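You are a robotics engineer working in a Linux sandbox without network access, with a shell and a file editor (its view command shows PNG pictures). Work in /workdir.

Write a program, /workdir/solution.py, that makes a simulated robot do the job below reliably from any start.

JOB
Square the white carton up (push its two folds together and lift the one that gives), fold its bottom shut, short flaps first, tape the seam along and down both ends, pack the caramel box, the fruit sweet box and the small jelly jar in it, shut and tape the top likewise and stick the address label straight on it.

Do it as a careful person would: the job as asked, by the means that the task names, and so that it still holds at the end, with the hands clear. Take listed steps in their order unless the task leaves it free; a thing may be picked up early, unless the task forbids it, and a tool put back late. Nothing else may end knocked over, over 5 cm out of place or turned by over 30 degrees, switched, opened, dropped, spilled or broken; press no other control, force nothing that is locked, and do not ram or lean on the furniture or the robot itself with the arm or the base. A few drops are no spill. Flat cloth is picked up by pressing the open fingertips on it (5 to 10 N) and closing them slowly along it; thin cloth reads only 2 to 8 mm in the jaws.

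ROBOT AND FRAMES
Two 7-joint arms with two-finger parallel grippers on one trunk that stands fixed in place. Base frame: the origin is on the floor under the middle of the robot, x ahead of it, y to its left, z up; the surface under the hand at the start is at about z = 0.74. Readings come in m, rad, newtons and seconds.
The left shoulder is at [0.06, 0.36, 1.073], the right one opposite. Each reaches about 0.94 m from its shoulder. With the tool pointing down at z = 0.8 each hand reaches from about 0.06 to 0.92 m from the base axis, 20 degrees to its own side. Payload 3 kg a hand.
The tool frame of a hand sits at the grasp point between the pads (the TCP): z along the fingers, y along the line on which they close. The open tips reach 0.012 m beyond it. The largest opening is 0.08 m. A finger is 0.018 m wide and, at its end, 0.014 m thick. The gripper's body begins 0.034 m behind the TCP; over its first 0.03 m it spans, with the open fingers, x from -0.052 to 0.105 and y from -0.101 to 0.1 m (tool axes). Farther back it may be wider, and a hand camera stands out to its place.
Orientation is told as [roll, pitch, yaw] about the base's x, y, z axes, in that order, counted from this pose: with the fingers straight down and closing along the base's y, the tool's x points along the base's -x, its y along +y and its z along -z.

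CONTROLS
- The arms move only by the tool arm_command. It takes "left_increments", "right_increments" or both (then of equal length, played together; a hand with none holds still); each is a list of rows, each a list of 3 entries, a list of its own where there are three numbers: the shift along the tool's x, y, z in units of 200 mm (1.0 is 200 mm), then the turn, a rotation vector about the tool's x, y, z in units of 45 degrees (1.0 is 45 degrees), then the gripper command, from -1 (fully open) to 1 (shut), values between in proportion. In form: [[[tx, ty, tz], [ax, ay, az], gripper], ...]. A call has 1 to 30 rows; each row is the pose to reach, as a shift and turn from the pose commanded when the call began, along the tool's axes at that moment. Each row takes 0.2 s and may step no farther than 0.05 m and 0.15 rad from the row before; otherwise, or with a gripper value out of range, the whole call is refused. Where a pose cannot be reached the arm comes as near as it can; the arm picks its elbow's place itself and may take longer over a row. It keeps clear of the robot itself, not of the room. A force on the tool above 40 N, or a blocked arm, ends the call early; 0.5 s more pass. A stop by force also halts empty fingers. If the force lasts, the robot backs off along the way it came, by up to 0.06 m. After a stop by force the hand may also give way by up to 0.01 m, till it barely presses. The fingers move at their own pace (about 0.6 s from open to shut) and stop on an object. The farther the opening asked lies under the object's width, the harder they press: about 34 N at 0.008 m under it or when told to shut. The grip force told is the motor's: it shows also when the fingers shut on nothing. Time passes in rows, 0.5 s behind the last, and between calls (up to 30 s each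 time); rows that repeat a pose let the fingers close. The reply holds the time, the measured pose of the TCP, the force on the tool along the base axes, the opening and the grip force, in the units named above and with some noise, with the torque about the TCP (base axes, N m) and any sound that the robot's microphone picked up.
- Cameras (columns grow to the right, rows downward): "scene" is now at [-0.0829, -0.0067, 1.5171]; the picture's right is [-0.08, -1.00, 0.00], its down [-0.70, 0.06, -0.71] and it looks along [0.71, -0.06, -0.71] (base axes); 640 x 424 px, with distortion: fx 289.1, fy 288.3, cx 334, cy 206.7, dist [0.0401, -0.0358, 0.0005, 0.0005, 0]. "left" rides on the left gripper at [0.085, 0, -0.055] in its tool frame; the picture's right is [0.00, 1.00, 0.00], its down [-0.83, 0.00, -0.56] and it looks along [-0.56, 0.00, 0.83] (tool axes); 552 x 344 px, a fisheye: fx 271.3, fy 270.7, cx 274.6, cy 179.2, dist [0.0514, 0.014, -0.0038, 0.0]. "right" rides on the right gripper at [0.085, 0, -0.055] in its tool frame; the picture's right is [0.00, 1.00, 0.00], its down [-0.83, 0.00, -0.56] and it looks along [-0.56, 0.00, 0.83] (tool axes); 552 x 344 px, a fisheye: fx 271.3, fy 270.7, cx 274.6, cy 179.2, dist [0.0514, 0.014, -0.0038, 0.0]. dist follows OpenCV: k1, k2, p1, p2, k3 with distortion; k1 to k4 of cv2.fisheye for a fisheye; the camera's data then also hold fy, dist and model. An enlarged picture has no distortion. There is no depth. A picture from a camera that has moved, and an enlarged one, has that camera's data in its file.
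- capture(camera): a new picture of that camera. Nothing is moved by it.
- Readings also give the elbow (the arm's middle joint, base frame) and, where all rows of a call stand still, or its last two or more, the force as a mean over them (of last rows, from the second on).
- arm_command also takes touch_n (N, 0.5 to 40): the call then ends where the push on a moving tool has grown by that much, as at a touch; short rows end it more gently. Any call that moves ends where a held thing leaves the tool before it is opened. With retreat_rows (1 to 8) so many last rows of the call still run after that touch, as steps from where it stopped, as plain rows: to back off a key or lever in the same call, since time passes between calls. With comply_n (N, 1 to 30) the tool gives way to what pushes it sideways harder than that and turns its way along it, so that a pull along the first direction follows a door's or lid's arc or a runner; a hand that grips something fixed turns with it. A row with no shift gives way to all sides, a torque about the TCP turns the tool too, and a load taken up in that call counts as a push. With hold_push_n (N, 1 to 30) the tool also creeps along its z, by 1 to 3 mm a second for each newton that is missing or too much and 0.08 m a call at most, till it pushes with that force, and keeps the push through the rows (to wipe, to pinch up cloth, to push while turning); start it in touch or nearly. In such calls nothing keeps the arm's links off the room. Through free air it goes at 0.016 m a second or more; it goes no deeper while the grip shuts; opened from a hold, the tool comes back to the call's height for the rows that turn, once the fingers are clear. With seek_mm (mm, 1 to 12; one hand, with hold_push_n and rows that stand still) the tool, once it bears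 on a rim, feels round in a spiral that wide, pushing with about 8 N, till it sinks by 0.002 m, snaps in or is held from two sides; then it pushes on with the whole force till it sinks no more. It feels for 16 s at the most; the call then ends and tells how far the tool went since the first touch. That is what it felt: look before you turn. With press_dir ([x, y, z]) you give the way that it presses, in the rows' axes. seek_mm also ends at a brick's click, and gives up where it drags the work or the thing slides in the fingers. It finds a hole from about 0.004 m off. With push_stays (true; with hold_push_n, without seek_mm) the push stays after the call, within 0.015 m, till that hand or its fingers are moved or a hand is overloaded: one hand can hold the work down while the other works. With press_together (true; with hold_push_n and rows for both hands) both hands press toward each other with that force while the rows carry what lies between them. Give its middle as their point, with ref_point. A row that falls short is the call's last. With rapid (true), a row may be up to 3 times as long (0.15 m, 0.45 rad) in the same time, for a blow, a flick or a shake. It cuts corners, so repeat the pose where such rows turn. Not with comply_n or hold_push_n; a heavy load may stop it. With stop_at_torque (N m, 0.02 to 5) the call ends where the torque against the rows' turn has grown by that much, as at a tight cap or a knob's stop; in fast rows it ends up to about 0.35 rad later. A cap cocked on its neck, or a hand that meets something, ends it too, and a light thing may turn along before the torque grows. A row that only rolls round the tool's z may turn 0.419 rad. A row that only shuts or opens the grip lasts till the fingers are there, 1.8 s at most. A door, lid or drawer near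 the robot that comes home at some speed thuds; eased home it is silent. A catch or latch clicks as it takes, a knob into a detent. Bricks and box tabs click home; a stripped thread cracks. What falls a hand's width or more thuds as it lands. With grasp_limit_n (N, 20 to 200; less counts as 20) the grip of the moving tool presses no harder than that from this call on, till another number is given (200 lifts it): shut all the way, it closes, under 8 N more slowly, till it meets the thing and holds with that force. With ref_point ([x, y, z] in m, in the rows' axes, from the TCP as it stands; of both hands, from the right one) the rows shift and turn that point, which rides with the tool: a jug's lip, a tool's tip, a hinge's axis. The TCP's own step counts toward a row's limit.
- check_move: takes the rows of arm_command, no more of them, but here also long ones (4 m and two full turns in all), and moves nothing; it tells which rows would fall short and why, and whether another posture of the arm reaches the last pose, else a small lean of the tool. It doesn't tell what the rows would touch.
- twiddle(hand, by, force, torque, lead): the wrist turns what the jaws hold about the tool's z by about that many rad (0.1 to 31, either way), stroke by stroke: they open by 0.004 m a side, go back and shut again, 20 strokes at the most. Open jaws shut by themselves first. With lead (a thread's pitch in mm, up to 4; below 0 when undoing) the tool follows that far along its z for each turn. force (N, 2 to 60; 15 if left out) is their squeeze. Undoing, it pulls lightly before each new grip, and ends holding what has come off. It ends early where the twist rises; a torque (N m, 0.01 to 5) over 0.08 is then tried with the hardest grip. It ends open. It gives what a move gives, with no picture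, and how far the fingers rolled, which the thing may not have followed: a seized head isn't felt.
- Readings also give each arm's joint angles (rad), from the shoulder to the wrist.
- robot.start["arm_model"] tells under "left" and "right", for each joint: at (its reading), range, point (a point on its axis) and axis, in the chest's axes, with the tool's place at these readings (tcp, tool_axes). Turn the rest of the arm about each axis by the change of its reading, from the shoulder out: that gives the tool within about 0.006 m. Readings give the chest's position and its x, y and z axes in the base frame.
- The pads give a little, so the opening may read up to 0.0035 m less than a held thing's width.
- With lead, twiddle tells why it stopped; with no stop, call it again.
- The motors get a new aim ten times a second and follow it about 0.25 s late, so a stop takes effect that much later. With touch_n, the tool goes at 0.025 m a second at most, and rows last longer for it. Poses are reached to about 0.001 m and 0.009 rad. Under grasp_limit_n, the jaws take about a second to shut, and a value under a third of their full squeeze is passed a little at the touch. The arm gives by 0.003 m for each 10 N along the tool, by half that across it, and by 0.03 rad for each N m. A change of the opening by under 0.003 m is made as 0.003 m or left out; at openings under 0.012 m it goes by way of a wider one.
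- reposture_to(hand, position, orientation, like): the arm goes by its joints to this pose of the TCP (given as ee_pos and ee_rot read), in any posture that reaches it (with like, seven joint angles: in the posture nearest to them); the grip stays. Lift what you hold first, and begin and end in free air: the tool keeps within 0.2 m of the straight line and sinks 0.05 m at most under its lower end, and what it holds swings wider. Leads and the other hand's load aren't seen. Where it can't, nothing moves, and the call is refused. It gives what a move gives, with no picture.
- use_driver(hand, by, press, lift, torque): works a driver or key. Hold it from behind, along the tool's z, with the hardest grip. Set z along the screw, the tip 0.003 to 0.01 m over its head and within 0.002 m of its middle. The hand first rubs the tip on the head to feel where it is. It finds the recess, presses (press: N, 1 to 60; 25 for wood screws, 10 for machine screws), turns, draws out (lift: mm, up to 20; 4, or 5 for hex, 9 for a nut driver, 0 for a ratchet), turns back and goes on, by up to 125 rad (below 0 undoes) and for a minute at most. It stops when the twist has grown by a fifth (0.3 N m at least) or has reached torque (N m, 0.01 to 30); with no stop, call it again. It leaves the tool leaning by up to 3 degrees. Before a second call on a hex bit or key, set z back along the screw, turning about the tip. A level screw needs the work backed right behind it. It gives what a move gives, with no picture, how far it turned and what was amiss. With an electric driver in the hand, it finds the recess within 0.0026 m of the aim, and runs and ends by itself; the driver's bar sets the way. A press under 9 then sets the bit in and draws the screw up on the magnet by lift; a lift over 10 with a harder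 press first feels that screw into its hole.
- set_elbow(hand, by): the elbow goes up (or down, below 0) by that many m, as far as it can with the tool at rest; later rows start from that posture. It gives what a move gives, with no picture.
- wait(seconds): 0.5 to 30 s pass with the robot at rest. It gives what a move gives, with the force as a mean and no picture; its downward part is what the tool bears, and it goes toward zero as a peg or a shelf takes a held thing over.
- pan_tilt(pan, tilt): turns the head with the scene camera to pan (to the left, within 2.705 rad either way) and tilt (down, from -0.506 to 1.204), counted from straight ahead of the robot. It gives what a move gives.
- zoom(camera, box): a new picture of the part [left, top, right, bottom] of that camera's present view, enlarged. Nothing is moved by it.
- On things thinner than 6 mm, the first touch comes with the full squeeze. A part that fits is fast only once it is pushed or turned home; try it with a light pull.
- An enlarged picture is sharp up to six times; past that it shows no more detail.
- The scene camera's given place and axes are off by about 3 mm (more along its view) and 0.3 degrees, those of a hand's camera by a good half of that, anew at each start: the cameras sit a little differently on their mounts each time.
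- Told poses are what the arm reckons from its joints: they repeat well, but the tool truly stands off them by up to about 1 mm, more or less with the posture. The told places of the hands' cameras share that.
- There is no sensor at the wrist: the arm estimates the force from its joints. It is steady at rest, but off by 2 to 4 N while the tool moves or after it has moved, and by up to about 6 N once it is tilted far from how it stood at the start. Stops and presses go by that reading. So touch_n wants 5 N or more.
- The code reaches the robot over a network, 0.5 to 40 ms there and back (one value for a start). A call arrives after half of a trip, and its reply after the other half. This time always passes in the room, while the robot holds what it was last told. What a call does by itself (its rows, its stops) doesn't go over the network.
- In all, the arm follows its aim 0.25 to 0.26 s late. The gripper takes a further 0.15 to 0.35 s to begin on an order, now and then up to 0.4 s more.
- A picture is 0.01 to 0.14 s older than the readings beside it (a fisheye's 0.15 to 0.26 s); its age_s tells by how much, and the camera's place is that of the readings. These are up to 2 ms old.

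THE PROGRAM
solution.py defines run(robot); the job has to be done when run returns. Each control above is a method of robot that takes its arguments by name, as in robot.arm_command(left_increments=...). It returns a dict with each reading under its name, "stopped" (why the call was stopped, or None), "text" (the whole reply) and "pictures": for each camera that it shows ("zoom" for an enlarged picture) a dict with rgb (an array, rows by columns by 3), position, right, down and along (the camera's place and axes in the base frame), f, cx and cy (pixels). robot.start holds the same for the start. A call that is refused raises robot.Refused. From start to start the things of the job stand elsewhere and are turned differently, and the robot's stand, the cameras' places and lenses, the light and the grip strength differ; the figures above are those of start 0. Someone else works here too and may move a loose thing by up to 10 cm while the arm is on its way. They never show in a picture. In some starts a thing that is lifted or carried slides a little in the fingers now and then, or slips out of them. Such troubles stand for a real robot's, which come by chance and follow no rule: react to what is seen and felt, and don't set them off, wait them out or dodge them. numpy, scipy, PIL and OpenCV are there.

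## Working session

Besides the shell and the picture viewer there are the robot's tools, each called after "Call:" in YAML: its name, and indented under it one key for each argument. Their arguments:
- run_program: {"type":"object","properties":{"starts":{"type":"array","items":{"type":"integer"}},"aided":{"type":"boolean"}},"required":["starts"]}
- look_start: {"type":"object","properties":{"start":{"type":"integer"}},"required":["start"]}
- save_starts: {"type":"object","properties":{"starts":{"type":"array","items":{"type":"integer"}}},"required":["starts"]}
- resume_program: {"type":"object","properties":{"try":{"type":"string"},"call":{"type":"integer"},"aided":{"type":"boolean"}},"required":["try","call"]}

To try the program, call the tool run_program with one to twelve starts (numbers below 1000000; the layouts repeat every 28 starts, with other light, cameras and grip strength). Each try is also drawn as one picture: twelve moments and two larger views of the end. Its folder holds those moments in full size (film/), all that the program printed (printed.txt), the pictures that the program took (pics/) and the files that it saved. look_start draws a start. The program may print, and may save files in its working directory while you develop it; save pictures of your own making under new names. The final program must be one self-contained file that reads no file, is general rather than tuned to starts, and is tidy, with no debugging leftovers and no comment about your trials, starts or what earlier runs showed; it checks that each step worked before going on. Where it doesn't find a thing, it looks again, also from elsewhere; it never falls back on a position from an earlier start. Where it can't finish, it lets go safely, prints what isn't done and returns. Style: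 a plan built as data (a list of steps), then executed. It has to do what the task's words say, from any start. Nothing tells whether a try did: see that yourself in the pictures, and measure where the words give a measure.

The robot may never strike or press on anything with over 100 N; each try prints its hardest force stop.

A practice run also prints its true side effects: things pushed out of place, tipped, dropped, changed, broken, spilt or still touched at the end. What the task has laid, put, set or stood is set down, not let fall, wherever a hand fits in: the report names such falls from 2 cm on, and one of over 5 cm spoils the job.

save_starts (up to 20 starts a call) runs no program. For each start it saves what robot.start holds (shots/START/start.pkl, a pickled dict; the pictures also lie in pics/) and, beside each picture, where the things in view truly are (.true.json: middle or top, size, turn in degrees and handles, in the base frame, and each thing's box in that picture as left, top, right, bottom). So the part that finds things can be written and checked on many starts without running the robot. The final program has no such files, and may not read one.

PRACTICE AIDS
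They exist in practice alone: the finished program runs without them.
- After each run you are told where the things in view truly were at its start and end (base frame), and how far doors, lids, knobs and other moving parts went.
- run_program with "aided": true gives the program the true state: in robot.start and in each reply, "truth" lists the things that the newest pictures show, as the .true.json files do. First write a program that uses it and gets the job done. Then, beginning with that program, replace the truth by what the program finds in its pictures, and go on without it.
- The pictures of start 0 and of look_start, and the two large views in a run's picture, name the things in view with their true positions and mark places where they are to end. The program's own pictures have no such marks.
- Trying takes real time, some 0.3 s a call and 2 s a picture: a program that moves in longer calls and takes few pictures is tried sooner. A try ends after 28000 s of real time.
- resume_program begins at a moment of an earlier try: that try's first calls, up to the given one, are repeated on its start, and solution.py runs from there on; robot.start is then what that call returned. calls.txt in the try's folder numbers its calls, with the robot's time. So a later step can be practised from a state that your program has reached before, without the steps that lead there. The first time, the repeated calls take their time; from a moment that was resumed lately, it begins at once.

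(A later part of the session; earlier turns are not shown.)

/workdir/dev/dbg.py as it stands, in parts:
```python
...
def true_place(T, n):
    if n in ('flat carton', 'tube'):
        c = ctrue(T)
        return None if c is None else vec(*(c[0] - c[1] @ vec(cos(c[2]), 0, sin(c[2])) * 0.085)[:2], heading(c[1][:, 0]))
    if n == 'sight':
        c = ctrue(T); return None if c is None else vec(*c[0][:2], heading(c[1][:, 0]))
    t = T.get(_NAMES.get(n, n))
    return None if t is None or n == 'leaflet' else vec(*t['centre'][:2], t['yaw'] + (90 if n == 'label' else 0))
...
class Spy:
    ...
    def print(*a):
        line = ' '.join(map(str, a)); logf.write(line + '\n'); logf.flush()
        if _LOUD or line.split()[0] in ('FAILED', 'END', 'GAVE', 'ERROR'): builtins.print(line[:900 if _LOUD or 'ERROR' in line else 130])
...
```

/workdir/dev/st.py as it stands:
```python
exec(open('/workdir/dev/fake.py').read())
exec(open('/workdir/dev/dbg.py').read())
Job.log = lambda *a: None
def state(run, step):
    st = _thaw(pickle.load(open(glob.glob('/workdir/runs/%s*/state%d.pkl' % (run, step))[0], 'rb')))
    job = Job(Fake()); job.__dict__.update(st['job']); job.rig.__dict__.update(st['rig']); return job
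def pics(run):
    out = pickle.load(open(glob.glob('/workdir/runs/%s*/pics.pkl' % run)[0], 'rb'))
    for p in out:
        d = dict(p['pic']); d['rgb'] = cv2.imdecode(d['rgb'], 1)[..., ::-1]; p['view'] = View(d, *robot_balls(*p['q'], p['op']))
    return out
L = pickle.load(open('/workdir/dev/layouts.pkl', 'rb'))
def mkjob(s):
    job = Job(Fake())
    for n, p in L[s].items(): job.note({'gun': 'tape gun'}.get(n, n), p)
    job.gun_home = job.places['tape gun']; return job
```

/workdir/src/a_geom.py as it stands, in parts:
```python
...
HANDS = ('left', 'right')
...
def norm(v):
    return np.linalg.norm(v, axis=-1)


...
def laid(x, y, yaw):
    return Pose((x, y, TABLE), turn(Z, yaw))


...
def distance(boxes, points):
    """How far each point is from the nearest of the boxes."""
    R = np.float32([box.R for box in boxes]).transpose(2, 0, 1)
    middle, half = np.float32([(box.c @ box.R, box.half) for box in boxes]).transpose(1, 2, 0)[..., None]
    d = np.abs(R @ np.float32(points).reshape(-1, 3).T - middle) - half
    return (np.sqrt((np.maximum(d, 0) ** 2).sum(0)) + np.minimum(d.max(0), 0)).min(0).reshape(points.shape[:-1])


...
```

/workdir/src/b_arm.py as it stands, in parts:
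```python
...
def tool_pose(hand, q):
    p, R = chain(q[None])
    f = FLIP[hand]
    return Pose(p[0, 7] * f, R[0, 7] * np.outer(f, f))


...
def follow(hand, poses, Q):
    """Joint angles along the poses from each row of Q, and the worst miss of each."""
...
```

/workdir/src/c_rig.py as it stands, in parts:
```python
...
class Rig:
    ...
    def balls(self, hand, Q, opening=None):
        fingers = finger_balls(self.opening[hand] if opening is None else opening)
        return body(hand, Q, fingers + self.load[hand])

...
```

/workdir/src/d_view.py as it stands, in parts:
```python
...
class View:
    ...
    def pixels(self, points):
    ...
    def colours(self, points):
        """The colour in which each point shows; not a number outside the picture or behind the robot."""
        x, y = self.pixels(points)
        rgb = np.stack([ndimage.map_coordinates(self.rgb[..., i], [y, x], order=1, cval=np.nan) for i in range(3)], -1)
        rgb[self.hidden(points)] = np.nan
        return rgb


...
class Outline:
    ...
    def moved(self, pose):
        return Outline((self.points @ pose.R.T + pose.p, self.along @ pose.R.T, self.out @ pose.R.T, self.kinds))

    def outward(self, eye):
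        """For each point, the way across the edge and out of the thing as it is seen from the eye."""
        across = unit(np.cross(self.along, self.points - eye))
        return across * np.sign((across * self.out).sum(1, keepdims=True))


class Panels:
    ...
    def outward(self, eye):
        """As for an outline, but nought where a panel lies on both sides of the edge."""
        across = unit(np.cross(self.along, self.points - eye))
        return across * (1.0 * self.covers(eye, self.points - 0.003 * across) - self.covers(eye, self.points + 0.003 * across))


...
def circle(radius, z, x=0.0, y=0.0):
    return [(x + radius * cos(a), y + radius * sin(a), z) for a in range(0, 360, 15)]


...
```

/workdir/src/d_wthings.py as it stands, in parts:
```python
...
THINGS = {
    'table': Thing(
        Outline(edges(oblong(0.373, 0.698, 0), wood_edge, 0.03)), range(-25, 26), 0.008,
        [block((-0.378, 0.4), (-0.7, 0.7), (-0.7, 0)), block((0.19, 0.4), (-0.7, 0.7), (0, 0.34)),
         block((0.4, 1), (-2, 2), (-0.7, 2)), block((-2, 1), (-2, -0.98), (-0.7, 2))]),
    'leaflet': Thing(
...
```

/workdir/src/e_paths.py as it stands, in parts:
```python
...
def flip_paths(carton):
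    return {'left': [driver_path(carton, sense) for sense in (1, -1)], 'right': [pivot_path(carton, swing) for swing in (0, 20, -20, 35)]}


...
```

Call:
run_program:
  starts: [2,4,7,10,15,19]
  aided: true

```text
start 2: the program ran to its end; ended at 388 s after 197 calls; force stops 1, the hardest at 40 N; side effects: none; picture: runs/062_start2/film.png
truly, at the start (base frame, m): caramel box middle [0.496, 0.497, 0.757], turned 99.0 degrees; white carton inside top [0.61, 0.231, 0.828], turned -85.0 degrees; fruit sweet box middle [0.597, 0.531, 0.755], turned -155.0 degrees; small jelly jar middle [0.59, 0.412, 0.769], turned -170.0 degrees; address label middle [0.622, -0.275, 0.815], turned -85.0 degrees; white carton back bottom flap middle [0.576, 0.057, 0.752], turned to 0.0 degrees (shut 90.0, open 0.0); white carton right bottom flap middle [0.583, 0.023, 0.745], turned to -0.0 degrees (shut 90.0, open 0.0); white carton back wall middle [0.672, 0.066, 0.752], turned to 178.0 degrees (shut 90.0, open 0.0); red tape gun middle [0.724, -0.135, 0.769], turned 5.0 degrees; white carton back top flap middle [0.768, 0.074, 0.752], turned to 0.0 degrees (shut 90.0, open 0.0); white carton left bottom flap middle [0.562, 0.262, 0.749], turned to 0.0 degrees (shut 90.0, open 0.0); label feeder middle [0.648, -0.273, 0.777], turned -85.0 degrees; white carton front bottom flap middle [0.561, 0.227, 0.742], turned to 0.0 degrees (shut 90.0, open 0.0); white carton left wall middle [0.654, 0.27, 0.749], turned to 2.0 degrees (shut 90.0, open 0.0)
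truly, at the end (base frame, m): white carton middle [0.635, 0.305, 0.742], turned -84.0 degrees; caramel box middle [0.497, 0.782, 0.757], turned 50.0 degrees; white carton inside top [0.589, 0.3, 0.828], turned -84.0 degrees; fruit sweet box middle [0.576, 0.715, 0.755], turned -130.0 degrees; small jelly jar middle [0.762, 0.805, 0.769], turned -165.0 degrees; address label middle [0.622, -0.275, 0.815], turned -85.0 degrees; white carton left bottom flap middle [0.532, 0.405, 0.828], turned to 0.0 degrees (shut 90.0, open 0.0); white carton back bottom flap middle [0.542, 0.272, 0.914], turned to 0.1 degrees (shut 90.0, open 0.0)
truly, parts that move: white carton back bottom flap turns from 90 (shut) to 0 (open) degrees: 0 at the start, 0 to 0.1 on the way, 0.1 at the end; white carton right bottom flap turns from 90 (shut) to 0 (open) degrees: -0 at the start, -0 to -0 on the way, -0 at the end; white carton back wall turns from 90 (shut) to 0 (open) degrees: 178 at the start, 51 to 178 on the way, 97.9 at the end; white carton back top flap turns from 90 (shut) to 0 (open) degrees: 0 at the start, 0 to 0.1 on the way, 0.1 at the end; white carton left bottom flap turns from 90 (shut) to 0 (open) degrees: 0 at the start, 0 to 0 on the way, 0 at the end; white carton front bottom flap turns from 90 (shut) to 0 (open) degrees: 0 at the start, 0 to 0.4 on the way, 0.4 at the end; white carton left wall turns from 90 (shut) to 0 (open) degrees: 2 at the start, 2 to 129 on the way, 82.1 at the end; white carton left top flap turns from 90 (shut) to 0 (open) degrees: 0 at the start, 0 to 0 on the way, 0 at the end
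FAILED 6 #174 the right arm finds no way there ['approach']
FAILED 6 #184 the right arm finds no way there ['approach']
FAILED 6 #194 the right arm finds no way there ['approach']
GAVE UP
END #197 real 397

start 4: the program ran to its end; ended at 1332 s after 639 calls; force stops 0; side effects: none; picture: runs/062_start4/film.png
truly, at the start (base frame, m): white carton middle [0.697, 0.192, 0.742], turned -82.0 degrees; caramel box middle [0.926, 0.448, 0.757], turned 114.0 degrees; white carton inside top [0.65, 0.185, 0.828], turned -82.0 degrees; fruit sweet box middle [0.786, 0.596, 0.755], turned 148.0 degrees; small jelly jar middle [0.636, 0.433, 0.769], turned 143.0 degrees; address label middle [0.729, -0.337, 0.815], turned -85.0 degrees; white carton back bottom flap middle [0.624, 0.01, 0.752], turned to 0.0 degrees (shut 90.0, open 0.0); white carton back wall middle [0.72, 0.023, 0.752], turned to 178.0 degrees (shut 90.0, open 0.0); white carton front bottom flap middle [0.601, 0.179, 0.742], turned to 0.0 degrees (shut 90.0, open 0.0); white carton left bottom flap middle [0.601, 0.214, 0.749], turned to 0.0 degrees (shut 90.0, open 0.0); white carton back top flap middle [0.815, 0.036, 0.752], turned to 0.0 degrees (shut 90.0, open 0.0); white carton left wall middle [0.692, 0.226, 0.749], turned to 2.0 degrees (shut 90.0, open 0.0); white carton front top flap middle [0.792, 0.205, 0.742], turned to 0.0 degrees (shut 90.0, open 0.0); label feeder middle [0.755, -0.335, 0.777], turned -85.0 degrees; white carton left top flap middle [0.784, 0.239, 0.749], turned to 0.0 degrees (shut 90.0, open 0.0)
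truly, at the end (base frame, m): white carton middle [0.759, 0.157, 0.795], turned -55.0 degrees; caramel box middle [0.733, 0.107, 0.763], turned -144.0 degrees; white carton inside top [0.688, 0.108, 0.748], turned -55.0 degrees; address label middle [0.729, -0.337, 0.815], turned -85.0 degrees
truly, parts that move: white carton back bottom flap turns from 90 (shut) to 0 (open) degrees: 0 at the start, -2.8 to 90.7 on the way, 90 at the end; white carton back wall turns from 90 (shut) to 0 (open) degrees: 178 at the start, 45 to 178 on the way, 91.1 at the end; white carton front bottom flap turns from 90 (shut) to 0 (open) degrees: 0 at the start, 0 to 90.7 on the way, 90 at the end; white carton left bottom flap turns from 90 (shut) to 0 (open) degrees: 0 at the start, 0 to 166.1 on the way, 89.7 at the end; white carton back top flap turns from 90 (shut) to 0 (open) degrees: 0 at the start, 0 to 90.7 on the way, 90.6 at the end; white carton left wall turns from 90 (shut) to 0 (open) degrees: 2 at the start, 2 to 135 on the way, 88.9 at the end; white carton front top flap turns from 90 (shut) to 0 (open) degrees: 0 at the start, -0.5 to 90.7 on the way, 90.7 at the end; white carton left top flap turns from 90 (shut) to 0 (open) degrees: 0 at the start, 0 to 166.5 on the way, 100.1 at the end
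FAILED 23 #472 the tape does not cover the seam and both ends []
FAILED 23 #553 the tape does not cover the seam and both ends []
FAILED 23 #634 the tape does not cover the seam and both ends []
GAVE UP
END #639 real 1609

start 7: the program ran to its end; ended at 1128 s after 580 calls; force stops 1, the hardest at 44 N; side effects: none; picture: runs/062_start7/film.png
truly, at the start (base frame, m): white carton middle [0.698, 0.132, 0.742], turned -85.0 degrees; caramel box middle [0.638, 0.298, 0.757], turned 10.0 degrees; white carton inside top [0.651, 0.128, 0.828], turned -85.0 degrees; fruit sweet box middle [0.759, 0.397, 0.755], turned 91.0 degrees; small jelly jar middle [0.619, 0.382, 0.769], turned -104.0 degrees; address label middle [0.736, -0.414, 0.815], turned -103.0 degrees; white carton back bottom flap middle [0.617, -0.046, 0.752], turned to 0.0 degrees (shut 90.0, open 0.0); white carton right bottom flap middle [0.624, -0.08, 0.745], turned to -0.0 degrees (shut 90.0, open 0.0); white carton left bottom flap middle [0.603, 0.159, 0.749], turned to 0.0 degrees (shut 90.0, open 0.0); white carton left wall middle [0.695, 0.167, 0.749], turned to 2.0 degrees (shut 90.0, open 0.0); white carton back wall middle [0.713, -0.037, 0.752], turned to 178.0 degrees (shut 90.0, open 0.0); white carton front bottom flap middle [0.602, 0.124, 0.742], turned to 0.0 degrees (shut 90.0, open 0.0); white carton left top flap middle [0.787, 0.175, 0.749], turned to 0.0 degrees (shut 90.0, open 0.0); red tape gun middle [0.777, -0.238, 0.769], turned 10.0 degrees; white carton back top flap middle [0.809, -0.029, 0.752], turned to 0.0 degrees (shut 90.0, open 0.0); white carton front top flap middle [0.794, 0.14, 0.742], turned to 0.0 degrees (shut 90.0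, open 0.0)
truly, at the end (base frame, m): white carton middle [0.703, 0.147, 0.795], turned -51.0 degrees; address label middle [0.665, 0.117, 0.849], turned -143.0 degrees; white carton left top flap middle [0.586, 0.154, 0.836], turned to 100.4 degrees (shut 90.0, open 0.0); white carton back top flap middle [0.602, 0.064, 0.848], turned to 90.7 degrees (shut 90.0, open 0.0); white carton right top flap middle [0.685, 0.029, 0.837], turned to 99.6 degrees (shut 90.0, open 0.0); white carton front top flap middle [0.669, 0.12, 0.847], turned to 90.8 degrees (shut 90.0, open 0.0); white carton left wall middle [0.559, 0.187, 0.795], turned to 89.4 degrees (shut 90.0, open 0.0); white carton back wall middle [0.568, 0.037, 0.795], turned to 90.6 degrees (shut 90.0, open 0.0); white carton right wall middle [0.711, -0.004, 0.795], turned to 89.4 degrees (shut 90.0, open 0.0); red tape gun middle [0.777, -0.235, 0.769], turned 4.0 degrees
truly, parts that move: white carton back bottom flap turns from 90 (shut) to 0 (open) degrees: 0 at the start, -2.8 to 90.7 on the way, 90 at the end; white carton right bottom flap turns from 90 (shut) to 0 (open) degrees: -0 at the start, -0 to 166.1 on the way, 89.7 at the end; white carton left bottom flap turns from 90 (shut) to 0 (open) degrees: 0 at the start, 0 to 168.7 on the way, 89.7 at the end; white carton left wall turns from 90 (shut) to 0 (open) degrees: 2 at the start, 2 to 133.2 on the way, 89.4 at the end; white carton back wall turns from 90 (shut) to 0 (open) degrees: 178 at the start, 46.8 to 178 on the way, 90.6 at the end; white carton front bottom flap turns from 90 (shut) to 0 (open) degrees: 0 at the start, 0 to 90.8 on the way, 90 at the end; white carton left top flap turns from 90 (shut) to 0 (open) degrees: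 0 at the start, 0 to 167.1 on the way, 100.4 at the end; white carton back top flap turns from 90 (shut) to 0 (open) degrees: 0 at the start, -0.5 to 90.8 on the way, 90.7 at the end
FAILED 2 #27 the jelly jar has slipped out of the hand ['shift_goods', 'put', 'check_hold']
FAILED 22 #481 the right arm finds no way there ['put', 'approach']
END #573 real 1277

start 10: the program ran to its end; ended at 180 s after 103 calls; force stops 0; side effects: none; picture: runs/062_start10/film.png
truly, at the start (base frame, m): white carton middle [0.632, 0.102, 0.742], turned -79.0 degrees; caramel box middle [0.644, 0.309, 0.757], turned -171.0 degrees; white carton inside top [0.586, 0.093, 0.828], turned -79.0 degrees; fruit sweet box middle [0.771, 0.413, 0.755], turned 37.0 degrees; small jelly jar middle [0.76, 0.278, 0.769], turned 71.0 degrees; address label middle [0.651, -0.435, 0.815], turned -120.0 degrees; white carton back bottom flap middle [0.57, -0.083, 0.752], turned to 0.0 degrees (shut 90.0, open 0.0); white carton back wall middle [0.665, -0.065, 0.752], turned to 178.0 degrees (shut 90.0, open 0.0); white carton back top flap middle [0.759, -0.046, 0.752], turned to 0.0 degrees (shut 90.0, open 0.0); red tape gun middle [0.746, -0.284, 0.769], turned -5.0 degrees; white carton front bottom flap middle [0.537, 0.084, 0.742], turned to 0.0 degrees (shut 90.0, open 0.0); white carton left bottom flap middle [0.535, 0.119, 0.749], turned to 0.0 degrees (shut 90.0, open 0.0); white carton left wall middle [0.625, 0.136, 0.749], turned to 2.0 degrees (shut 90.0, open 0.0); white carton front top flap middle [0.727, 0.12, 0.742], turned to 0.0 degrees (shut 90.0, open 0.0); label feeder middle [0.674, -0.448, 0.777], turned -120.0 degrees; white carton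 left top flap middle [0.716, 0.154, 0.749], turned to 0.0 degrees (shut 90.0, open 0.0)
truly, at the end (base frame, m): white carton middle [0.613, 0.182, 0.742], turned -80.0 degrees; caramel box middle [0.591, 0.646, 0.757], turned 176.0 degrees; white carton inside top [0.566, 0.174, 0.828], turned -80.0 degrees; fruit sweet box middle [0.771, 0.413, 0.755], turned 37.0 degrees; small jelly jar middle [0.857, 0.632, 0.769], turned 98.0 degrees; address label middle [0.651, -0.435, 0.815], turned -120.0 degrees
truly, parts that move: white carton back bottom flap turns from 90 (shut) to 0 (open) degrees: 0 at the start, 0 to 0 on the way, 0 at the end; white carton back wall turns from 90 (shut) to 0 (open) degrees: 178 at the start, 178 to 178 on the way, 178 at the end; white carton back top flap turns from 90 (shut) to 0 (open) degrees: 0 at the start, 0 to 0 on the way, 0 at the end; white carton front bottom flap turns from 90 (shut) to 0 (open) degrees: 0 at the start, 0 to 0 on the way, 0 at the end; white carton left bottom flap turns from 90 (shut) to 0 (open) degrees: 0 at the start, 0 to 0 on the way, 0 at the end; white carton left wall turns from 90 (shut) to 0 (open) degrees: 2 at the start, 2 to 2 on the way, 2 at the end; white carton front top flap turns from 90 (shut) to 0 (open) degrees: 0 at the start, 0 to 0 on the way, 0 at the end; white carton left top flap turns from 90 (shut) to 0 (open) degrees: 0 at the start, 0 to 0 on the way, 0 at the end
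FAILED 5 #66 the flat carton is no longer where it was []
FAILED 5 #82 the flat carton is no longer where it was []
FAILED 5 #98 the flat carton is no longer where it was []
GAVE UP
END #103 real 200

start 15: the program ran to its end; ended at 350 s after 170 calls; force stops 0; side effects: none; picture: runs/062_start15/film.png
truly, at the start (base frame, m): white carton middle [0.72, -0.116, 0.742], turned -99.0 degrees; caramel box middle [0.902, 0.175, 0.757], turned 127.0 degrees; white carton inside top [0.674, -0.109, 0.828], turned -99.0 degrees; fruit sweet box middle [0.751, 0.065, 0.755], turned -163.0 degrees; small jelly jar middle [0.765, 0.22, 0.769], turned -47.0 degrees; address label middle [0.565, -0.603, 0.815], turned -99.0 degrees; white carton back bottom flap middle [0.599, -0.269, 0.752], turned to 0.0 degrees (shut 90.0, open 0.0); white carton back wall middle [0.695, -0.284, 0.752], turned to 178.0 degrees (shut 90.0, open 0.0); white carton front bottom flap middle [0.625, -0.101, 0.742], turned to 0.0 degrees (shut 90.0, open 0.0); white carton left bottom flap middle [0.634, -0.067, 0.749], turned to 0.0 degrees (shut 90.0, open 0.0); white carton left wall middle [0.726, -0.081, 0.749], turned to 2.0 degrees (shut 90.0, open 0.0); white carton back top flap middle [0.79, -0.298, 0.752], turned to 0.0 degrees (shut 90.0, open 0.0); red tape gun middle [0.697, -0.491, 0.769], turned -9.0 degrees; white carton front top flap middle [0.816, -0.13, 0.742], turned to 0.0 degrees (shut 90.0, open 0.0); label feeder middle [0.591, -0.607, 0.777], turned -99.0 degrees
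truly, at the end (base frame, m): white carton middle [0.727, 0.083, 0.742], turned -100.0 degrees; caramel box middle [0.73, 0.447, 0.757], turned 81.0 degrees; white carton inside top [0.68, 0.091, 0.828], turned -100.0 degrees; fruit sweet box middle [0.83, 0.306, 0.755], turned 171.0 degrees; small jelly jar middle [0.897, 0.421, 0.769], turned -55.0 degrees; address label middle [0.565, -0.603, 0.815], turned -99.0 degrees
truly, parts that move: white carton back bottom flap turns from 90 (shut) to 0 (open) degrees: 0 at the start, 0 to 0.1 on the way, 0.1 at the end; white carton back wall turns from 90 (shut) to 0 (open) degrees: 178 at the start, 95.6 to 178 on the way, 164.5 at the end; white carton front bottom flap turns from 90 (shut) to 0 (open) degrees: 0 at the start, 0 to 0.4 on the way, 0.4 at the end; white carton left bottom flap turns from 90 (shut) to 0 (open) degrees: 0 at the start, 0 to 0 on the way, 0 at the end; white carton left wall turns from 90 (shut) to 0 (open) degrees: 2 at the start, 2 to 84.4 on the way, 15.5 at the end; white carton back top flap turns from 90 (shut) to 0 (open) degrees: 0 at the start, 0 to 0.1 on the way, 0.1 at the end; white carton front top flap turns from 90 (shut) to 0 (open) degrees: 0 at the start, 0 to 0.1 on the way, 0.1 at the end; white carton left top flap turns from 90 (shut) to 0 (open) degrees: 0 at the start, 0 to 0 on the way, 0 at the end
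FAILED 6 #116 row 1 steps farther than a row can; nothing moved ['overbend', 'press', '_play2']
FAILED 6 #137 row 1 steps farther than a row can; nothing moved ['overbend', 'press', '_play2']
FAILED 6 #158 row 1 steps farther than a row can; nothing moved ['overbend', 'press', '_play2']
GAVE UP
END #164 real 322

start 19: the program ran to its end; ended at 352 s after 177 calls; force stops 0; side effects: none; picture: runs/062_start19/film.png
truly, at the start (base frame, m): white carton middle [0.699, 0.107, 0.742], turned -84.0 degrees; caramel box middle [0.591, 0.308, 0.757], turned -56.0 degrees; white carton inside top [0.652, 0.102, 0.828], turned -84.0 degrees; fruit sweet box middle [0.707, 0.446, 0.755], turned 113.0 degrees; small jelly jar middle [0.84, 0.342, 0.769], turned -7.0 degrees; address label middle [0.674, -0.404, 0.815], turned -84.0 degrees; white carton back bottom flap middle [0.622, -0.072, 0.752], turned to 0.0 degrees (shut 90.0, open 0.0); white carton back wall middle [0.718, -0.062, 0.752], turned to 178.0 degrees (shut 90.0, open 0.0); white carton front bottom flap middle [0.603, 0.096, 0.742], turned to 0.0 degrees (shut 90.0, open 0.0); white carton left bottom flap middle [0.604, 0.132, 0.749], turned to 0.0 degrees (shut 90.0, open 0.0); white carton left wall middle [0.695, 0.142, 0.749], turned to 2.0 degrees (shut 90.0, open 0.0); white carton back top flap middle [0.813, -0.052, 0.752], turned to 0.0 degrees (shut 90.0, open 0.0); white carton left top flap middle [0.787, 0.152, 0.749], turned to 0.0 degrees (shut 90.0, open 0.0); red tape gun middle [0.773, -0.262, 0.769], turned 6.0 degrees; label feeder middle [0.7, -0.401, 0.777], turned -84.0 degrees; white carton front top flap middle [0.795, 0.117, 0.742], turned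 to 0.0 degrees (shut 90.0, open 0.0)
truly, at the end (base frame, m): white carton middle [0.683, 0.286, 0.742], turned -83.0 degrees; caramel box middle [0.513, 0.645, 0.757], turned 6.0 degrees; white carton inside top [0.636, 0.28, 0.828], turned -83.0 degrees; fruit sweet box middle [0.575, 0.554, 0.755], turned -173.0 degrees; small jelly jar middle [0.825, 0.679, 0.769], turned -1.0 degrees; address label middle [0.674, -0.404, 0.815], turned -84.0 degrees
truly, parts that move: white carton back bottom flap turns from 90 (shut) to 0 (open) degrees: 0 at the start, 0 to 0.1 on the way, 0.1 at the end; white carton back wall turns from 90 (shut) to 0 (open) degrees: 178 at the start, 94.4 to 178 on the way, 155.7 at the end; white carton front bottom flap turns from 90 (shut) to 0 (open) degrees: 0 at the start, 0 to 0.4 on the way, 0.4 at the end; white carton left bottom flap turns from 90 (shut) to 0 (open) degrees: 0 at the start, 0 to 0 on the way, 0 at the end; white carton left wall turns from 90 (shut) to 0 (open) degrees: 2 at the start, 2 to 85.6 on the way, 24.3 at the end; white carton back top flap turns from 90 (shut) to 0 (open) degrees: 0 at the start, 0 to 0.1 on the way, 0.1 at the end; white carton left top flap turns from 90 (shut) to 0 (open) degrees: 0 at the start, 0 to 0 on the way, 0 at the end; white carton front top flap turns from 90 (shut) to 0 (open) degrees: 0 at the start, 0 to 0 on the way, 0 at the end
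FAILED 6 #157 the right arm finds no way there ['approach']
FAILED 6 #170 the right arm finds no way there ['approach']
FAILED 6 #175 the right arm finds no way there ['sight_tube', 'aim', 'approach']
GAVE UP
END #177 real 366
```

```bash
cd /workdir; cat dev/lg.sh; for s in 2 15 19; do echo "--- $s"; W=125 dev/lg.sh 062_start$s 5; W=125 dev/lg.sh 062_start$s 6; done; echo; W=125 dev/lg.sh 062_start10 5
```

```text
#!/bin/bash
# lg.sh RUN STEP [n-th] : the log of one step, shortened
awk -v s="$2" -v k="${3:-1}" '/^== /{on=($2==s && ++n==k)} on' /workdir/runs/$1/log.txt | sed -E 's/ (lb|rb)=[0-9]+//g; s/([^0-9])0\.([0-9])/\1.\2/g; s/\. / /g; s/\.\]/]/g; s/ tilt=\.[0-4]$//' | cut -c1-${W:-150}
--- 2
== 5 open the carton #138 t=240 real 262
  find flat carton [  .639   .264 -83.781] .00 .72 ERR -3,-2/.9
#150 arc 2 [-.0087 .0015 .0003] F [-2 16 1] [ 2 -18 -0] th=2.0 c=[.648 .201 .747] yaw=-83.9
#151 arc 4 [-.0096 -0 -.0006] F [-3 17 0] [ 2 -18 -0] th=3.7 c=[.647 .202 .749] yaw=-84.0
#152 arc 7 [-.0101 .0006 .001 ] F [-3 18 0] [ 2 -17 -0] th=7.2 c=[.647 .203 .754] yaw=-83.8
#153 arc 18 [-.01 .0002 .0008] F [-3 17 0] [ 3 -17 2] th=18.2 c=[.647 .206 .77 ] yaw=-83.7
#154 arc 45 [-.007 -.0002 .0021] F [-2 11 -2] [ 2 -11 4] th=45.9 c=[.646 .223 .805] yaw=-83.5
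#157 arc 84 [.0026 .0016 .0009] F [-1 12 -1] [ 1 -9 10] th=84.7 c=[.641 .267 .831] yaw=-83.6 tilt=1.6
#160 bent 133 -.0024 F [ 1 1 -0] [ 1 -0 0] th=129.0 c=[.631 .354 .81 ] yaw=-83.8
== 6 square the carton #164 t=328 real 353
#173 tube [.634 .305] [-84 81.6] .72 ERR -1,-1/-.0 th=82.1 c=[.637 .294 .828] yaw=-83.9
FAILED 6 #174 the right arm finds no way there ['approach']
--- 15
== 5 open the carton #76 t=139 real 166
  find flat carton [  .709  -.019 -99.359] .00 .51 ERR -2,-1/.5
#87 arc 2 [-.0119 .0011 .0002] F [ 3 13 -2] [ -3 -18 1] th=2.0 c=[ .701 -.079 .747] yaw=-99.5
#88 arc 4 [-.0131 .0005 .0002] F [ 4 17 -2] [ -4 -19 -1] th=3.9 c=[ .702 -.077 .749] yaw=-99.5
#89 arc 7 [-.0132 -.0001 .0002] F [ 3 17 -2] [ -4 -19 -2] th=7.0 c=[ .702 -.077 .754] yaw=-99.4
#90 arc 18 [-.0132 .0003 .0007] F [ 3 17 -2] [ -4 -17 2] th=18.2 c=[ .703 -.073 .77 ] yaw=-99.4
#91 arc 45 [-.0079 -.0004 .0014] F [ 1 9 -3] [-2 -8 5] th=45.7 c=[ .705 -.058 .805] yaw=-99.2
#94 arc 84 [.0021 .0017 .0008] F [ 3 11 -3] [-2 -9 10] th=84.4 c=[ .713 -.015 .832] yaw=-99.2 tilt=1.8
#97 bent 134 -.0435 F [-0 -1 -4] [-1 -1 0] th=23.0 c=[.713 .005 .777] yaw=-99.9
== 6 square the carton #101 t=224 real 238
#108 tube [.722 .062] [-99.8 23.2] .53 ERR -4,-20/.1 th=23.0 c=[.713 .005 .777] yaw=-99.9
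  REFUSED arm_command row 1 steps farther than a row can; nothing moved
FAILED 6 #116 row 1 steps farther than a row can; nothing moved ['overbend', 'press', '_play2']
--- 19
== 5 open the carton #120 t=215 real 254
  find flat carton [  .692   .201 -83.392] .00 .51 ERR -4,-2/.7
#132 arc 2 [-.0087 .0005 .0003] F [-2 15 0] [ 1 -18 1] th=2.0 c=[.703 .138 .747] yaw=-83.2
#133 arc 4 [-.0099 .001 .0002] F [-2 17 0] [ 2 -18 -0] th=3.8 c=[.703 .139 .749] yaw=-83.3
#134 arc 7 [-.0099 -0 -.0004] F [-2 17 0] [ 2 -18 1] th=6.7 c=[.703 .139 .754] yaw=-83.4
#135 arc 18 [-.0101 .0005 .0016] F [-3 17 0] [ 2 -16 2] th=18.4 c=[.702 .143 .77 ] yaw=-83.3
#136 arc 45 [-.0074 -.0004 .0023] F [-2 12 -0] [ 2 -10 6] th=46.1 c=[.701 .16 .805] yaw=-83.1
#139 arc 84 [.0026 .0017 .0015] F [-1 12 -1] [-0 -8 9] th=85.6 c=[.696 .203 .832] yaw=-83.3 tilt=1.6
#142 bent 134 -.0397 F [-1 1 0] [-1 -0 1] th=24.5 c=[.692 .209 .779] yaw=-83.3
== 6 square the carton #146 t=302 real 332
#155 tube [.685 .257] [-84.2 25.5] .50 ERR 2,-28/-.9 th=24.3 c=[.692 .209 .779] yaw=-83.3
FAILED 6 #157 the right arm finds no way there ['approach']

== 5 open the carton #59 t=112 real 152
  find flat carton [  .611   .18  -79.482] .00 .48 ERR -2,-2/.9
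FAILED 5 #66 the flat carton is no longer where it was []
```

```bash
cd /workdir
cat > dev/ov.py <<'P'
def overlay(v, pan):
    ac=pan.outward(v.eye); im=np.ascontiguousarray(v.rgb[...,::-1].astype(np.uint8))
    i,o=v.colours(pan.points-0.003*ac),v.colours(pan.points+0.003*ac)
    for x,y,a,k,ii,oo in zip(*v.pixels(pan.points),ac,pan.kinds,i,o):
        s=k(ii,oo)
        if norm(a)>0 and abs(x)<3000 and abs(y)<3000: cv2.circle(im,(int(x),int(y)),2,(255,0,0) if np.isnan(s) else (0,255,0) if s>0.15 else (0,0,255),-1)
    return im
def bgr(v): return np.ascontiguousarray(v.rgb[...,::-1].astype(np.uint8))
def grid(ims, cols=2, w=552, h=344):
    ims=[cv2.resize(i,(w,h),interpolation=cv2.INTER_AREA) for i in ims]; ims+=[ims[0]*0]*(-len(ims)%cols)
    cv2.imwrite('/workdir/view/m.png',np.vstack([np.hstack(ims[i:i+cols]) for i in range(0,len(ims),cols)]))
P
echo "exec(open('/workdir/dev/ov.py').read())" >> dev/st.py
cat > /tmp/t.py <<'P'
exec(open('/workdir/dev/st.py').read())
ims=[]
for p in pics('062_start10'):
    if p['n'] in (65,66): ims.append(overlay(p['view'],THINGS['flat carton'].outline.moved(laid(*true_place(p['T'],'flat carton')))))
for p in pics('062_start4'):
    if 466<=p['n']<=472: ims.append(bgr(p['view'])); print(p['n'],p['cam'])
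grid(ims[:2]+ims[-2:])
P
export OMP_NUM_THREADS=1; python3 /tmp/t.py; W=110 dev/lg.sh 062_start4 21; W=60 dev/lg.sh 062_start4 23; grep " tape [0-9.-]" runs/062*/log.txt | cut -c1-50
```

```text
467 left
468 right
470 left
472 right
== 21 tape the top #406 t=870 real 965
#409 sight [.687 .107] [-55.7 .8 0 .8 -.2 -2.8] .91 ERR -2,0/-.4 bt=43 ft=42 lt=100 rt=99 th=88.9 c=[.688 .107
#419 confirm [.689 .106] [-55.9 -.4 0 .2 -2.6 -2.5] .71 ERR 0,-1/-.6 bt=43 ft=42 lt=100 rt=99 th=88.9 c=[.688 
#421 held rol [166 1 -55] w=22.0 M=-.38 off [-3 -1 -1] F [ 1 -0 15] [-2 -3 -1] bt=85 ft=84 lt=100 rt=99 th=88.
#423 bear -.0001 rol [136 -1 -54] w=22.0 M=-.87 off [-3 -0 -1] F [-2 -2 18] [-0 -5 -2] lt=100 rt=99 th=88.9 c=
#424 rolled [120 14] .0 rol [121 -1 15] w=22.0 M=-.35 off [-3 -1 -2] F [-1 -1 17] [-2 -3 -1] lt=100 rt=99 th=8
#425 bear .0036 rol [124 -1 9] w=22.0 M=-.19 off [-3 -1 -1] F [-1 -1 17] [-1 -3 2] lt=100 rt=99 th=88.9 c=[.68
#426 bear .0043 rol [119 -1 8] w=22.0 M=.32 off [-2 -1 -1] F [-1 -1 17] [-1 -4 5] lt=100 rt=99 th=88.9 c=[.688
#427 rolled [40 9] .1 rol [40 -0 9] w=22.0 M=-.30 off [-3 -1 -1] F [-1 -1 17] [-3 -4 -0] lt=100 rt=99 th=88.9 
#432 steady 3 1.3 .0147 F [0 0 0] [-3 -4 -2] lt=100 rt=99 th=88.9 c=[.688 .107 .795] yaw=-55.3
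#435 rolled [0 4] .5 rol [-1 -0 9] w=22.2 M=.10 off [-2 -2 -1] F [ 1 -1 25] [-0 -3 9] lt=100 rt=99 th=88.9 c=[
#436 rolled [-49 4] -1.3 rol [-44 -0 9] w=22.2 M=-.66 off [-3 -0 -0] F [ 0 -1 25] [-2 -1 10] lt=100 rt=99 th=8
#437 rolled [-92 3] -1.4 rol [-89 -1 6] w=22.5 M=-1.02 off [-4 1 0] F [ 1 -1 24] [-4 -4 6] lt=100 rt=99 th=88.
#438 rolled [-144 -9] .1 rol [-144 -0 -12] w=22.0 M=.04 off [-3 -1 -0] F [ 1 -1 25] [-3 -3 -1] lt=100 rt=99 th
#439 bear .0049 rol [-131 -1 -8] w=22.0 M=.05 off [-3 -2 -0] F [ 1 -1 25] [-5 -3 -2] lt=100 rt=99 th=88.9 c=[.
#440 bear .0056 rol [-130 -1 -9] w=22.0 M=.37 off [-3 -1 -0] F [ 1 -0 24] [-7 -3 -2] lt=100 rt=99 th=88.9 c=[.
#441 rolled [-125 -57] .6 rol [-129 -2 -58] w=22.5 M=.65 off [-2 -2 -0] F [ 1 -1 24] [-8 -4 0] lt=100 rt=99 th
#442 rolled [-124 -58] .9 rol [-133 -1 -55] w=23.0 M=.50 off [-2 -3 -1] F [ 1 -1 24] [-12 -4 5] lt=100 rt=99 t
== 23 check the top tape #460 t=986 real 1140
#468 sight [.688 .106] [-55.2 1.6 .2 1.2 6.4 6.8] .80 ERR -1
#470 tape .5522914 F [ 1 1 -0] [-1 -1 -0] lt=100 rt=99 th=88
#472 tape -.036008775 F [ 0 -1 0] [-1 -2 -0] lt=100 rt=99 th
FAILED 23 #472 the tape does not cover the seam and both end
runs/062_start4/log.txt:#253 tape 1.0715853 F [2. 
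runs/062_start4/log.txt:#255 tape 0.42358652 F [ 0
runs/062_start4/log.txt:#470 tape 0.5522914 F [ 1.
runs/062_start4/log.txt:#472 tape -0.036008775 F [
runs/062_start4/log.txt:#551 tape 1.0787545 F [0. 
runs/062_start4/log.txt:#553 tape -0.012619361 F [
runs/062_start4/log.txt:#632 tape 1.0978075 F [1. 
runs/062_start4/log.txt:#634 tape -0.025910065 F [
runs/062_start7/log.txt:#284 tape 1.1455146 F [-1.
runs/062_start7/log.txt:#287 tape 0.70254934 F [ 0
runs/062_start7/log.txt:#504 tape 1.1158363 F [-0.
runs/062_start7/log.txt:#507 tape 0.70802134 F [-1
```

View /workdir/view/m.png

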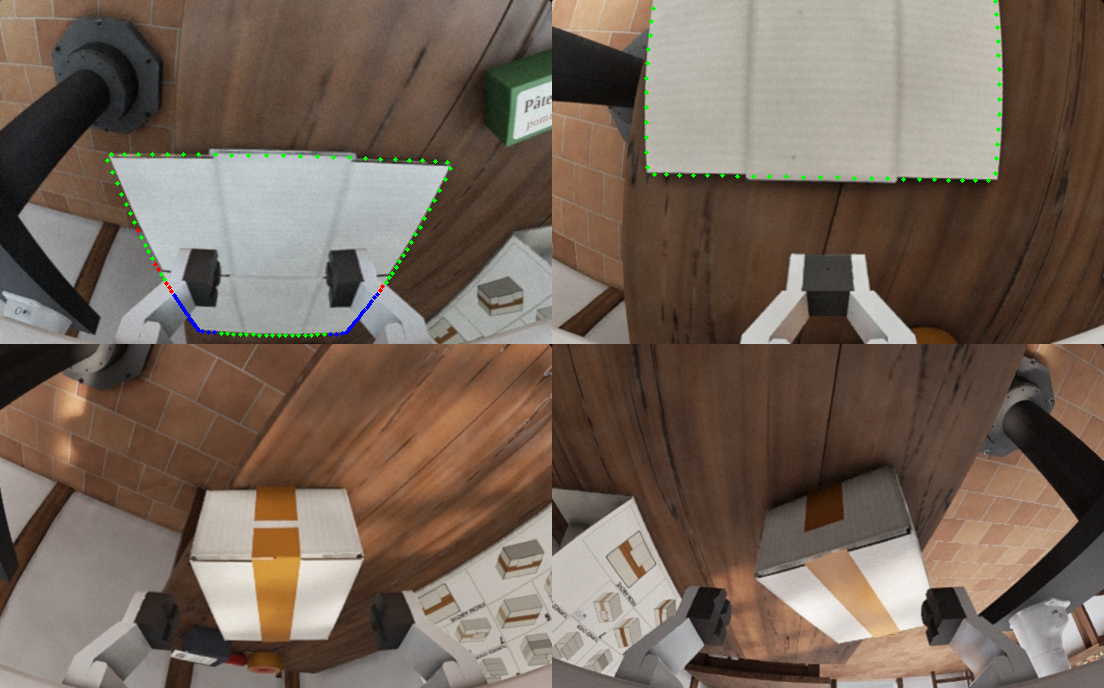

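```bash
cd /workdir && W=110 dev/lg.sh 062_start7 2;  W=110 dev/lg.sh 062_start7 2 2 | head -8; grep -h -B2 -A1 "STOP" runs/062_start[27]/log.txt | cut -c1-150; W=110 dev/lg.sh 062_start7 22; grep "SLIP\|MOVED" runs/062*/log.txt | sed 's/runs.062_//; s/.log.txt://' | cut -c1-120; for s in 2 19; do for k in 3 4; do W=70 dev/lg.sh 062_start$s $k; done; done; W=100 dev/lg.sh 062_start19 1
```

```text
== 2 set the goods aside #8 t=9 real 68
#8 spots jelly jar 12 [array([.8208, .6761, 5.7452])] F [ 1 -0 -1] [ 2 0 -0]
  find jelly jar [ .616  .382 -0   ] 1.00 1.00 ERR -3,-0/.0
  STOP #17 stopped in row 5 (left hand): the held thing left the tool; the commanded pose is now the measured 
  !SLIP #19 small jelly jar [ 149 -125   32] [ 239 -270   36] -97.0 0
  find jelly jar [.624 .38  0   ] 1.00 1.00 ERR 2,-4/.0
FAILED 2 #27 the jelly jar has slipped out of the hand ['shift_goods', 'put', 'check_hold']
== 2 set the goods aside #27 t=58 real 99
#27 spots jelly jar 12 [array([.8208, .6761, 5.7452])] F [0 1 0] [-0 -1 -2]
  find jelly jar [.618 .383 0   ] 1.00 1.00 ERR -4,-1/.0
#44 spots caramel box 12 [array([.5328, .6471, 5.7452])] F [ 1 0 -0] [ 2 -2 -2]
  find caramel box [.635 .297 9.577] .98 1.00 ERR -3,-1/-.4
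#59 spots fruit sweet box 12 [array([ .6528, .6592, 95.7452])] F [ 0 -0 -1] [ 2 -1 0]
  find fruit sweet box [ .76   .399 91.102] .97 1.00 ERR 1,2/.1
  find flat carton [  0.649   0.312 -85.794] 0.70 0.89 ERR -2,4/-0.1
  find tape gun [ 0.723 -0.134  5.957] 0.64 0.89 ERR -1,1/1.0
  STOP #95 stopped in row 9 (right hand): the force on the tool passed its limit at 40 N (the readings are from after the stop); the commanded pose is
  !MOVED #97 red tape gun [ 0.725 -0.135  0.769] [0.715, -0.066, 0.769] 4.0 0
--
#8 spots jelly jar 12 [array([0.8208, 0.6761, 5.7452])] F [ 1. -0. -1.] [ 2. 0. -0.]
  find jelly jar [ 0.616  0.382 -0.   ] 1.00 1.00 ERR -3,-0/0.0
  STOP #17 stopped in row 5 (left hand): the held thing left the tool; the commanded pose is now the measured one
  !SLIP #19 small jelly jar [ 149. -125.   32.] [ 239. -270.   36.] -97.0 0
--
  find tape gun [ 0.782 -0.211  4.602] 0.87 0.95 ERR 4,1/0.6
  !MOVED #209 red tape gun [ 0.779 -0.213  0.769] [0.746, -0.231, 0.769] 7.0 0
  STOP #209 stopped in row 10 (right hand): the held thing left the tool; the commanded pose is now the measured one
  find tape gun [ 0.749 -0.231  7.072] 0.72 0.94 ERR 3,-0/0.1
--
#292 sight [0.63 0.091] [-52.7 0.9 0.4 -0.7 2.7 2.4] 0.71 ERR -2,-1/0.2 lb=102 rb=99 th=89.4 c=[0.632 0.092 0.879] yaw=-52.9 tilt=0.0
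#303 confirm [0.632 0.088] [-53.8 -0.9 -0.4 -1.2 -2.7 -2.3] 0.67 ERR 0,-4/-0.9 lb=102 rb=99 th=89.4 c=[0.632 0.092 0.879] yaw=-52.8 tilt=0.0
  STOP #308 stopped in row 25 (right hand): the force on the tool passed its limit at 44 N (the readings are from after the stop); the commanded pose 
#308 down F [-1. 2. -0.] [ 0. -2. -3.] lb=100 rb=98 th=89.3 c=[0.631 0.089 0.795] yaw=-53.6 tilt=0.0
== 22 put the tape gun down again #475 t=970 real 1090
  reposture off by .44
  REFUSED reposture_to it found no way there; nothing moved
  REFUSED reposture_to it found no way there; nothing moved
  REFUSED reposture_to it found no way there; nothing moved
  REFUSED reposture_to it found no way there; nothing moved
  REFUSED reposture_to it found no way there; nothing moved
  REFUSED reposture_to it found no way there; nothing moved
FAILED 22 #481 the right arm finds no way there ['put', 'approach']
start19  !MOVED #63 white carton [0.7   0.106 0.742] [0.693, 0.186, 0.742] -83.0 0
start19  !MOVED #87 red tape gun [ 0.774 -0.262  0.769] [0.771, -0.195, 0.769] 8.0 0
start2  !MOVED #29 caramel box [0.496 0.497 0.757] [0.488, 0.44, 0.757] 97.0 0
start2  !MOVED #97 red tape gun [ 0.725 -0.135  0.769] [0.715, -0.066, 0.769] 4.0 0
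start4  !SLIP #35 caramel box [-8.  5. 39.] [ 4.  3. 35.] 136.0 5
start4  !SLIP #229 red tape gun [ 35. -18.  16.] [ 37. -14.  16.] -57.0 90
start4  !SLIP #233 red tape gun [ 37. -14.  16.] [ 36. -17.  18.] -64.0 80
start7  !SLIP #19 small jelly jar [ 149. -125.   32.] [ 239. -270.   36.] -97.0 0
start7  !MOVED #197 red tape gun [ 0.778 -0.238  0.769] [0.779, -0.212, 0.769] 4.0 0
start7  !MOVED #209 red tape gun [ 0.779 -0.213  0.769] [0.746, -0.231, 0.769] 7.0 0
start7  !SLIP #328 caramel box [-11.   0.  15.] [-10.  -0.  18.] 35.0 12
start7  !SLIP #358 fruit sweet box [-3.  0. 12.] [-3. -0. 16.] 39.0 13
start7  !MOVED #517 red tape gun [ 0.773 -0.211  0.769] [0.778, -0.234, 0.769] 4.0 0
== 3 set the tape gun aside #66 t=126 real 165
  find flat carton [  .655   .231 -85.155] .71 .86 ERR -2,-4/-.2
  find flat carton [  .643   .3   -85.598] .69 .97 ERR -6,3/.5
  find flat carton [  .649   .312 -85.794] .70 .89 ERR -2,4/-.1
  find tape gun [ .723 -.134  5.957] .64 .89 ERR -1,1/1.0
  STOP #95 stopped in row 9 (right hand): the force on the tool passed
  !MOVED #97 red tape gun [ .725 -.135  .769] [.715, -.066, .769] 4.0 
  find tape gun [ .713 -.065  4.886] .60 .89 ERR -1,1/.9
  find tape gun [ .714 -.065  4.472] .83 .95 ERR -0,1/.5
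== 4 slide the flat carton between the hands #116 t=206 real 235
  find flat carton [  .65    .308 -85.41 ] .71 .70 ERR -2,-1/.2
  find flat carton [  .639   .271 -84.931] .71 .88 ERR -5,-1/.3
  find flat carton [  .637   .265 -84.347] .72 .98 ERR -7,0/.7
== 3 set the tape gun aside #54 t=110 real 165
  find flat carton [  .695   .105 -83.58 ] .71 1.00 ERR -4,-2/.2
  !MOVED #63 white carton [.7   .106 .742] [.693, .186, .742] -83.0 0
  find flat carton [  .689   .187 -83.102] .69 .99 ERR -4,-0/.3
  find flat carton [  .69    .196 -83.373] .71 .98 ERR -4,-1/.3
  find tape gun [ .772 -.259  6.156] .60 .91 ERR -1,3/.2
  !MOVED #87 red tape gun [ .774 -.262  .769] [.771, -.195, .769] 8.0 
  find tape gun [ .768 -.192  8.069] .59 .91 ERR -2,3/.1
  find tape gun [ .769 -.194  8.353] .90 .95 ERR -1,1/.4
== 4 slide the flat carton between the hands #105 t=190 real 235
  find flat carton [  .69    .196 -83.411] .71 1.00 ERR -4,-1/.3
  find flat carton [  .692   .202 -83.8  ] .71 .98 ERR -5,-1/.4
== 1 choose where to work #8 t=8 real 12
#8 benches 9.7 1.4 F [-2 0 0] [-1 0 1]
#8 places [-0 .1 0 ] [-0 .1 0 ] [ .62 .04 -57 ] [0 .07] [ .16 -.17 0 ] F [-2 0 0] [-1 0 1]
```

```bash
cd /workdir && cat > /tmp/t.py <<'P'
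exec(open('/workdir/dev/st.py').read())
job=state('062_start7',14); rig=job.rig; c=job.carton
p=[p for p in pics('062_start7') if p['n']==303][0]
P=flip_paths(c)
for h,q in zip(HANDS,p['q']):
    q=np.array(q); tp=tool_pose(h,q); k=np.argmin([norm(x[0].p-tp.p)+np.abs(x[0].R-tp.R).sum() for x in P[h]]); tr=follow(h,P[h][k],q[None])[0][0]
    m,r=rig.balls(h,tr,P[h][k][0].opening)
    print(h,k,len(P[h][k]),[(n,round(float(g.min()),3),np.unravel_index(g.argmin(),g.shape)) for n in rig.room for g in [distance(rig.room[n],m[:,4:])-r[4:]] if g.min()<0.05])
ps=[p for p in pics('062_start2') if 85<=p['n']<=105]; print([p['n'] for p in ps])
job=state('062_start2',3)
for p in ps[:2]:
    tp=tool_pose('right',np.array(p['q'][1])); print(tp.p,tp.R[:,2],tp.R[:,0],p['q'][1], p['op'])
grid([bgr(p['view']) for p in ps[:2]])
P
export OMP_NUM_THREADS=1; python3 /tmp/t.py | sed 's/np.int64//g'; sed -n 89,97p runs/062_start2/calls.txt | tr '\n' ';'; sed -n 303,310p runs/062_start7/calls.txt | tr '\n' ';'
```

```text
left 0 57 [('table', 0.045, ((1), (45))), ('stand', -0.123, ((43), (3))), ('carton', -0.001, ((11), (49)))]
right 0 57 [('table', 0.043, ((55), (45))), ('carton', 0.003, ((55), (51))), ('tape gun', -0.0, ((56), (45)))]
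[85, 92, 100, 104]
[ 0.2997 -0.5205  1.1507] [-0.      0.0011 -1.    ] [-1.      0.0043  0.    ] [-0.269, -0.911, -0.234, 2.609, -0.185, 1.433, -0.384] [0.0601, 0.08]
[ 0.7496 -0.1207  0.9663] [ 0.0004  0.0002 -1.    ] [-0.6453 -0.7639 -0.0004] [0.216, 0.677, 0.161, 1.358, -0.112, 1.115, -0.478] [0.0601, 0.06]
89 163.6 s reposture_to;90 166.0 s reposture_to;91 167.9 s arm_command;92 167.9 s capture;93 170.3 s arm_command;94 171.2 s arm_command;95 173.5 s arm_command;96 174.8 s arm_command;97 177.8 s arm_command;303 596.0 s capture;304 597.5 s arm_command;305 600.2 s arm_command;306 602.7 s arm_command;307 609.2 s arm_command;308 614.9 s arm_command;309 619.2 s arm_command;310 621.0 s reposture_to;
```

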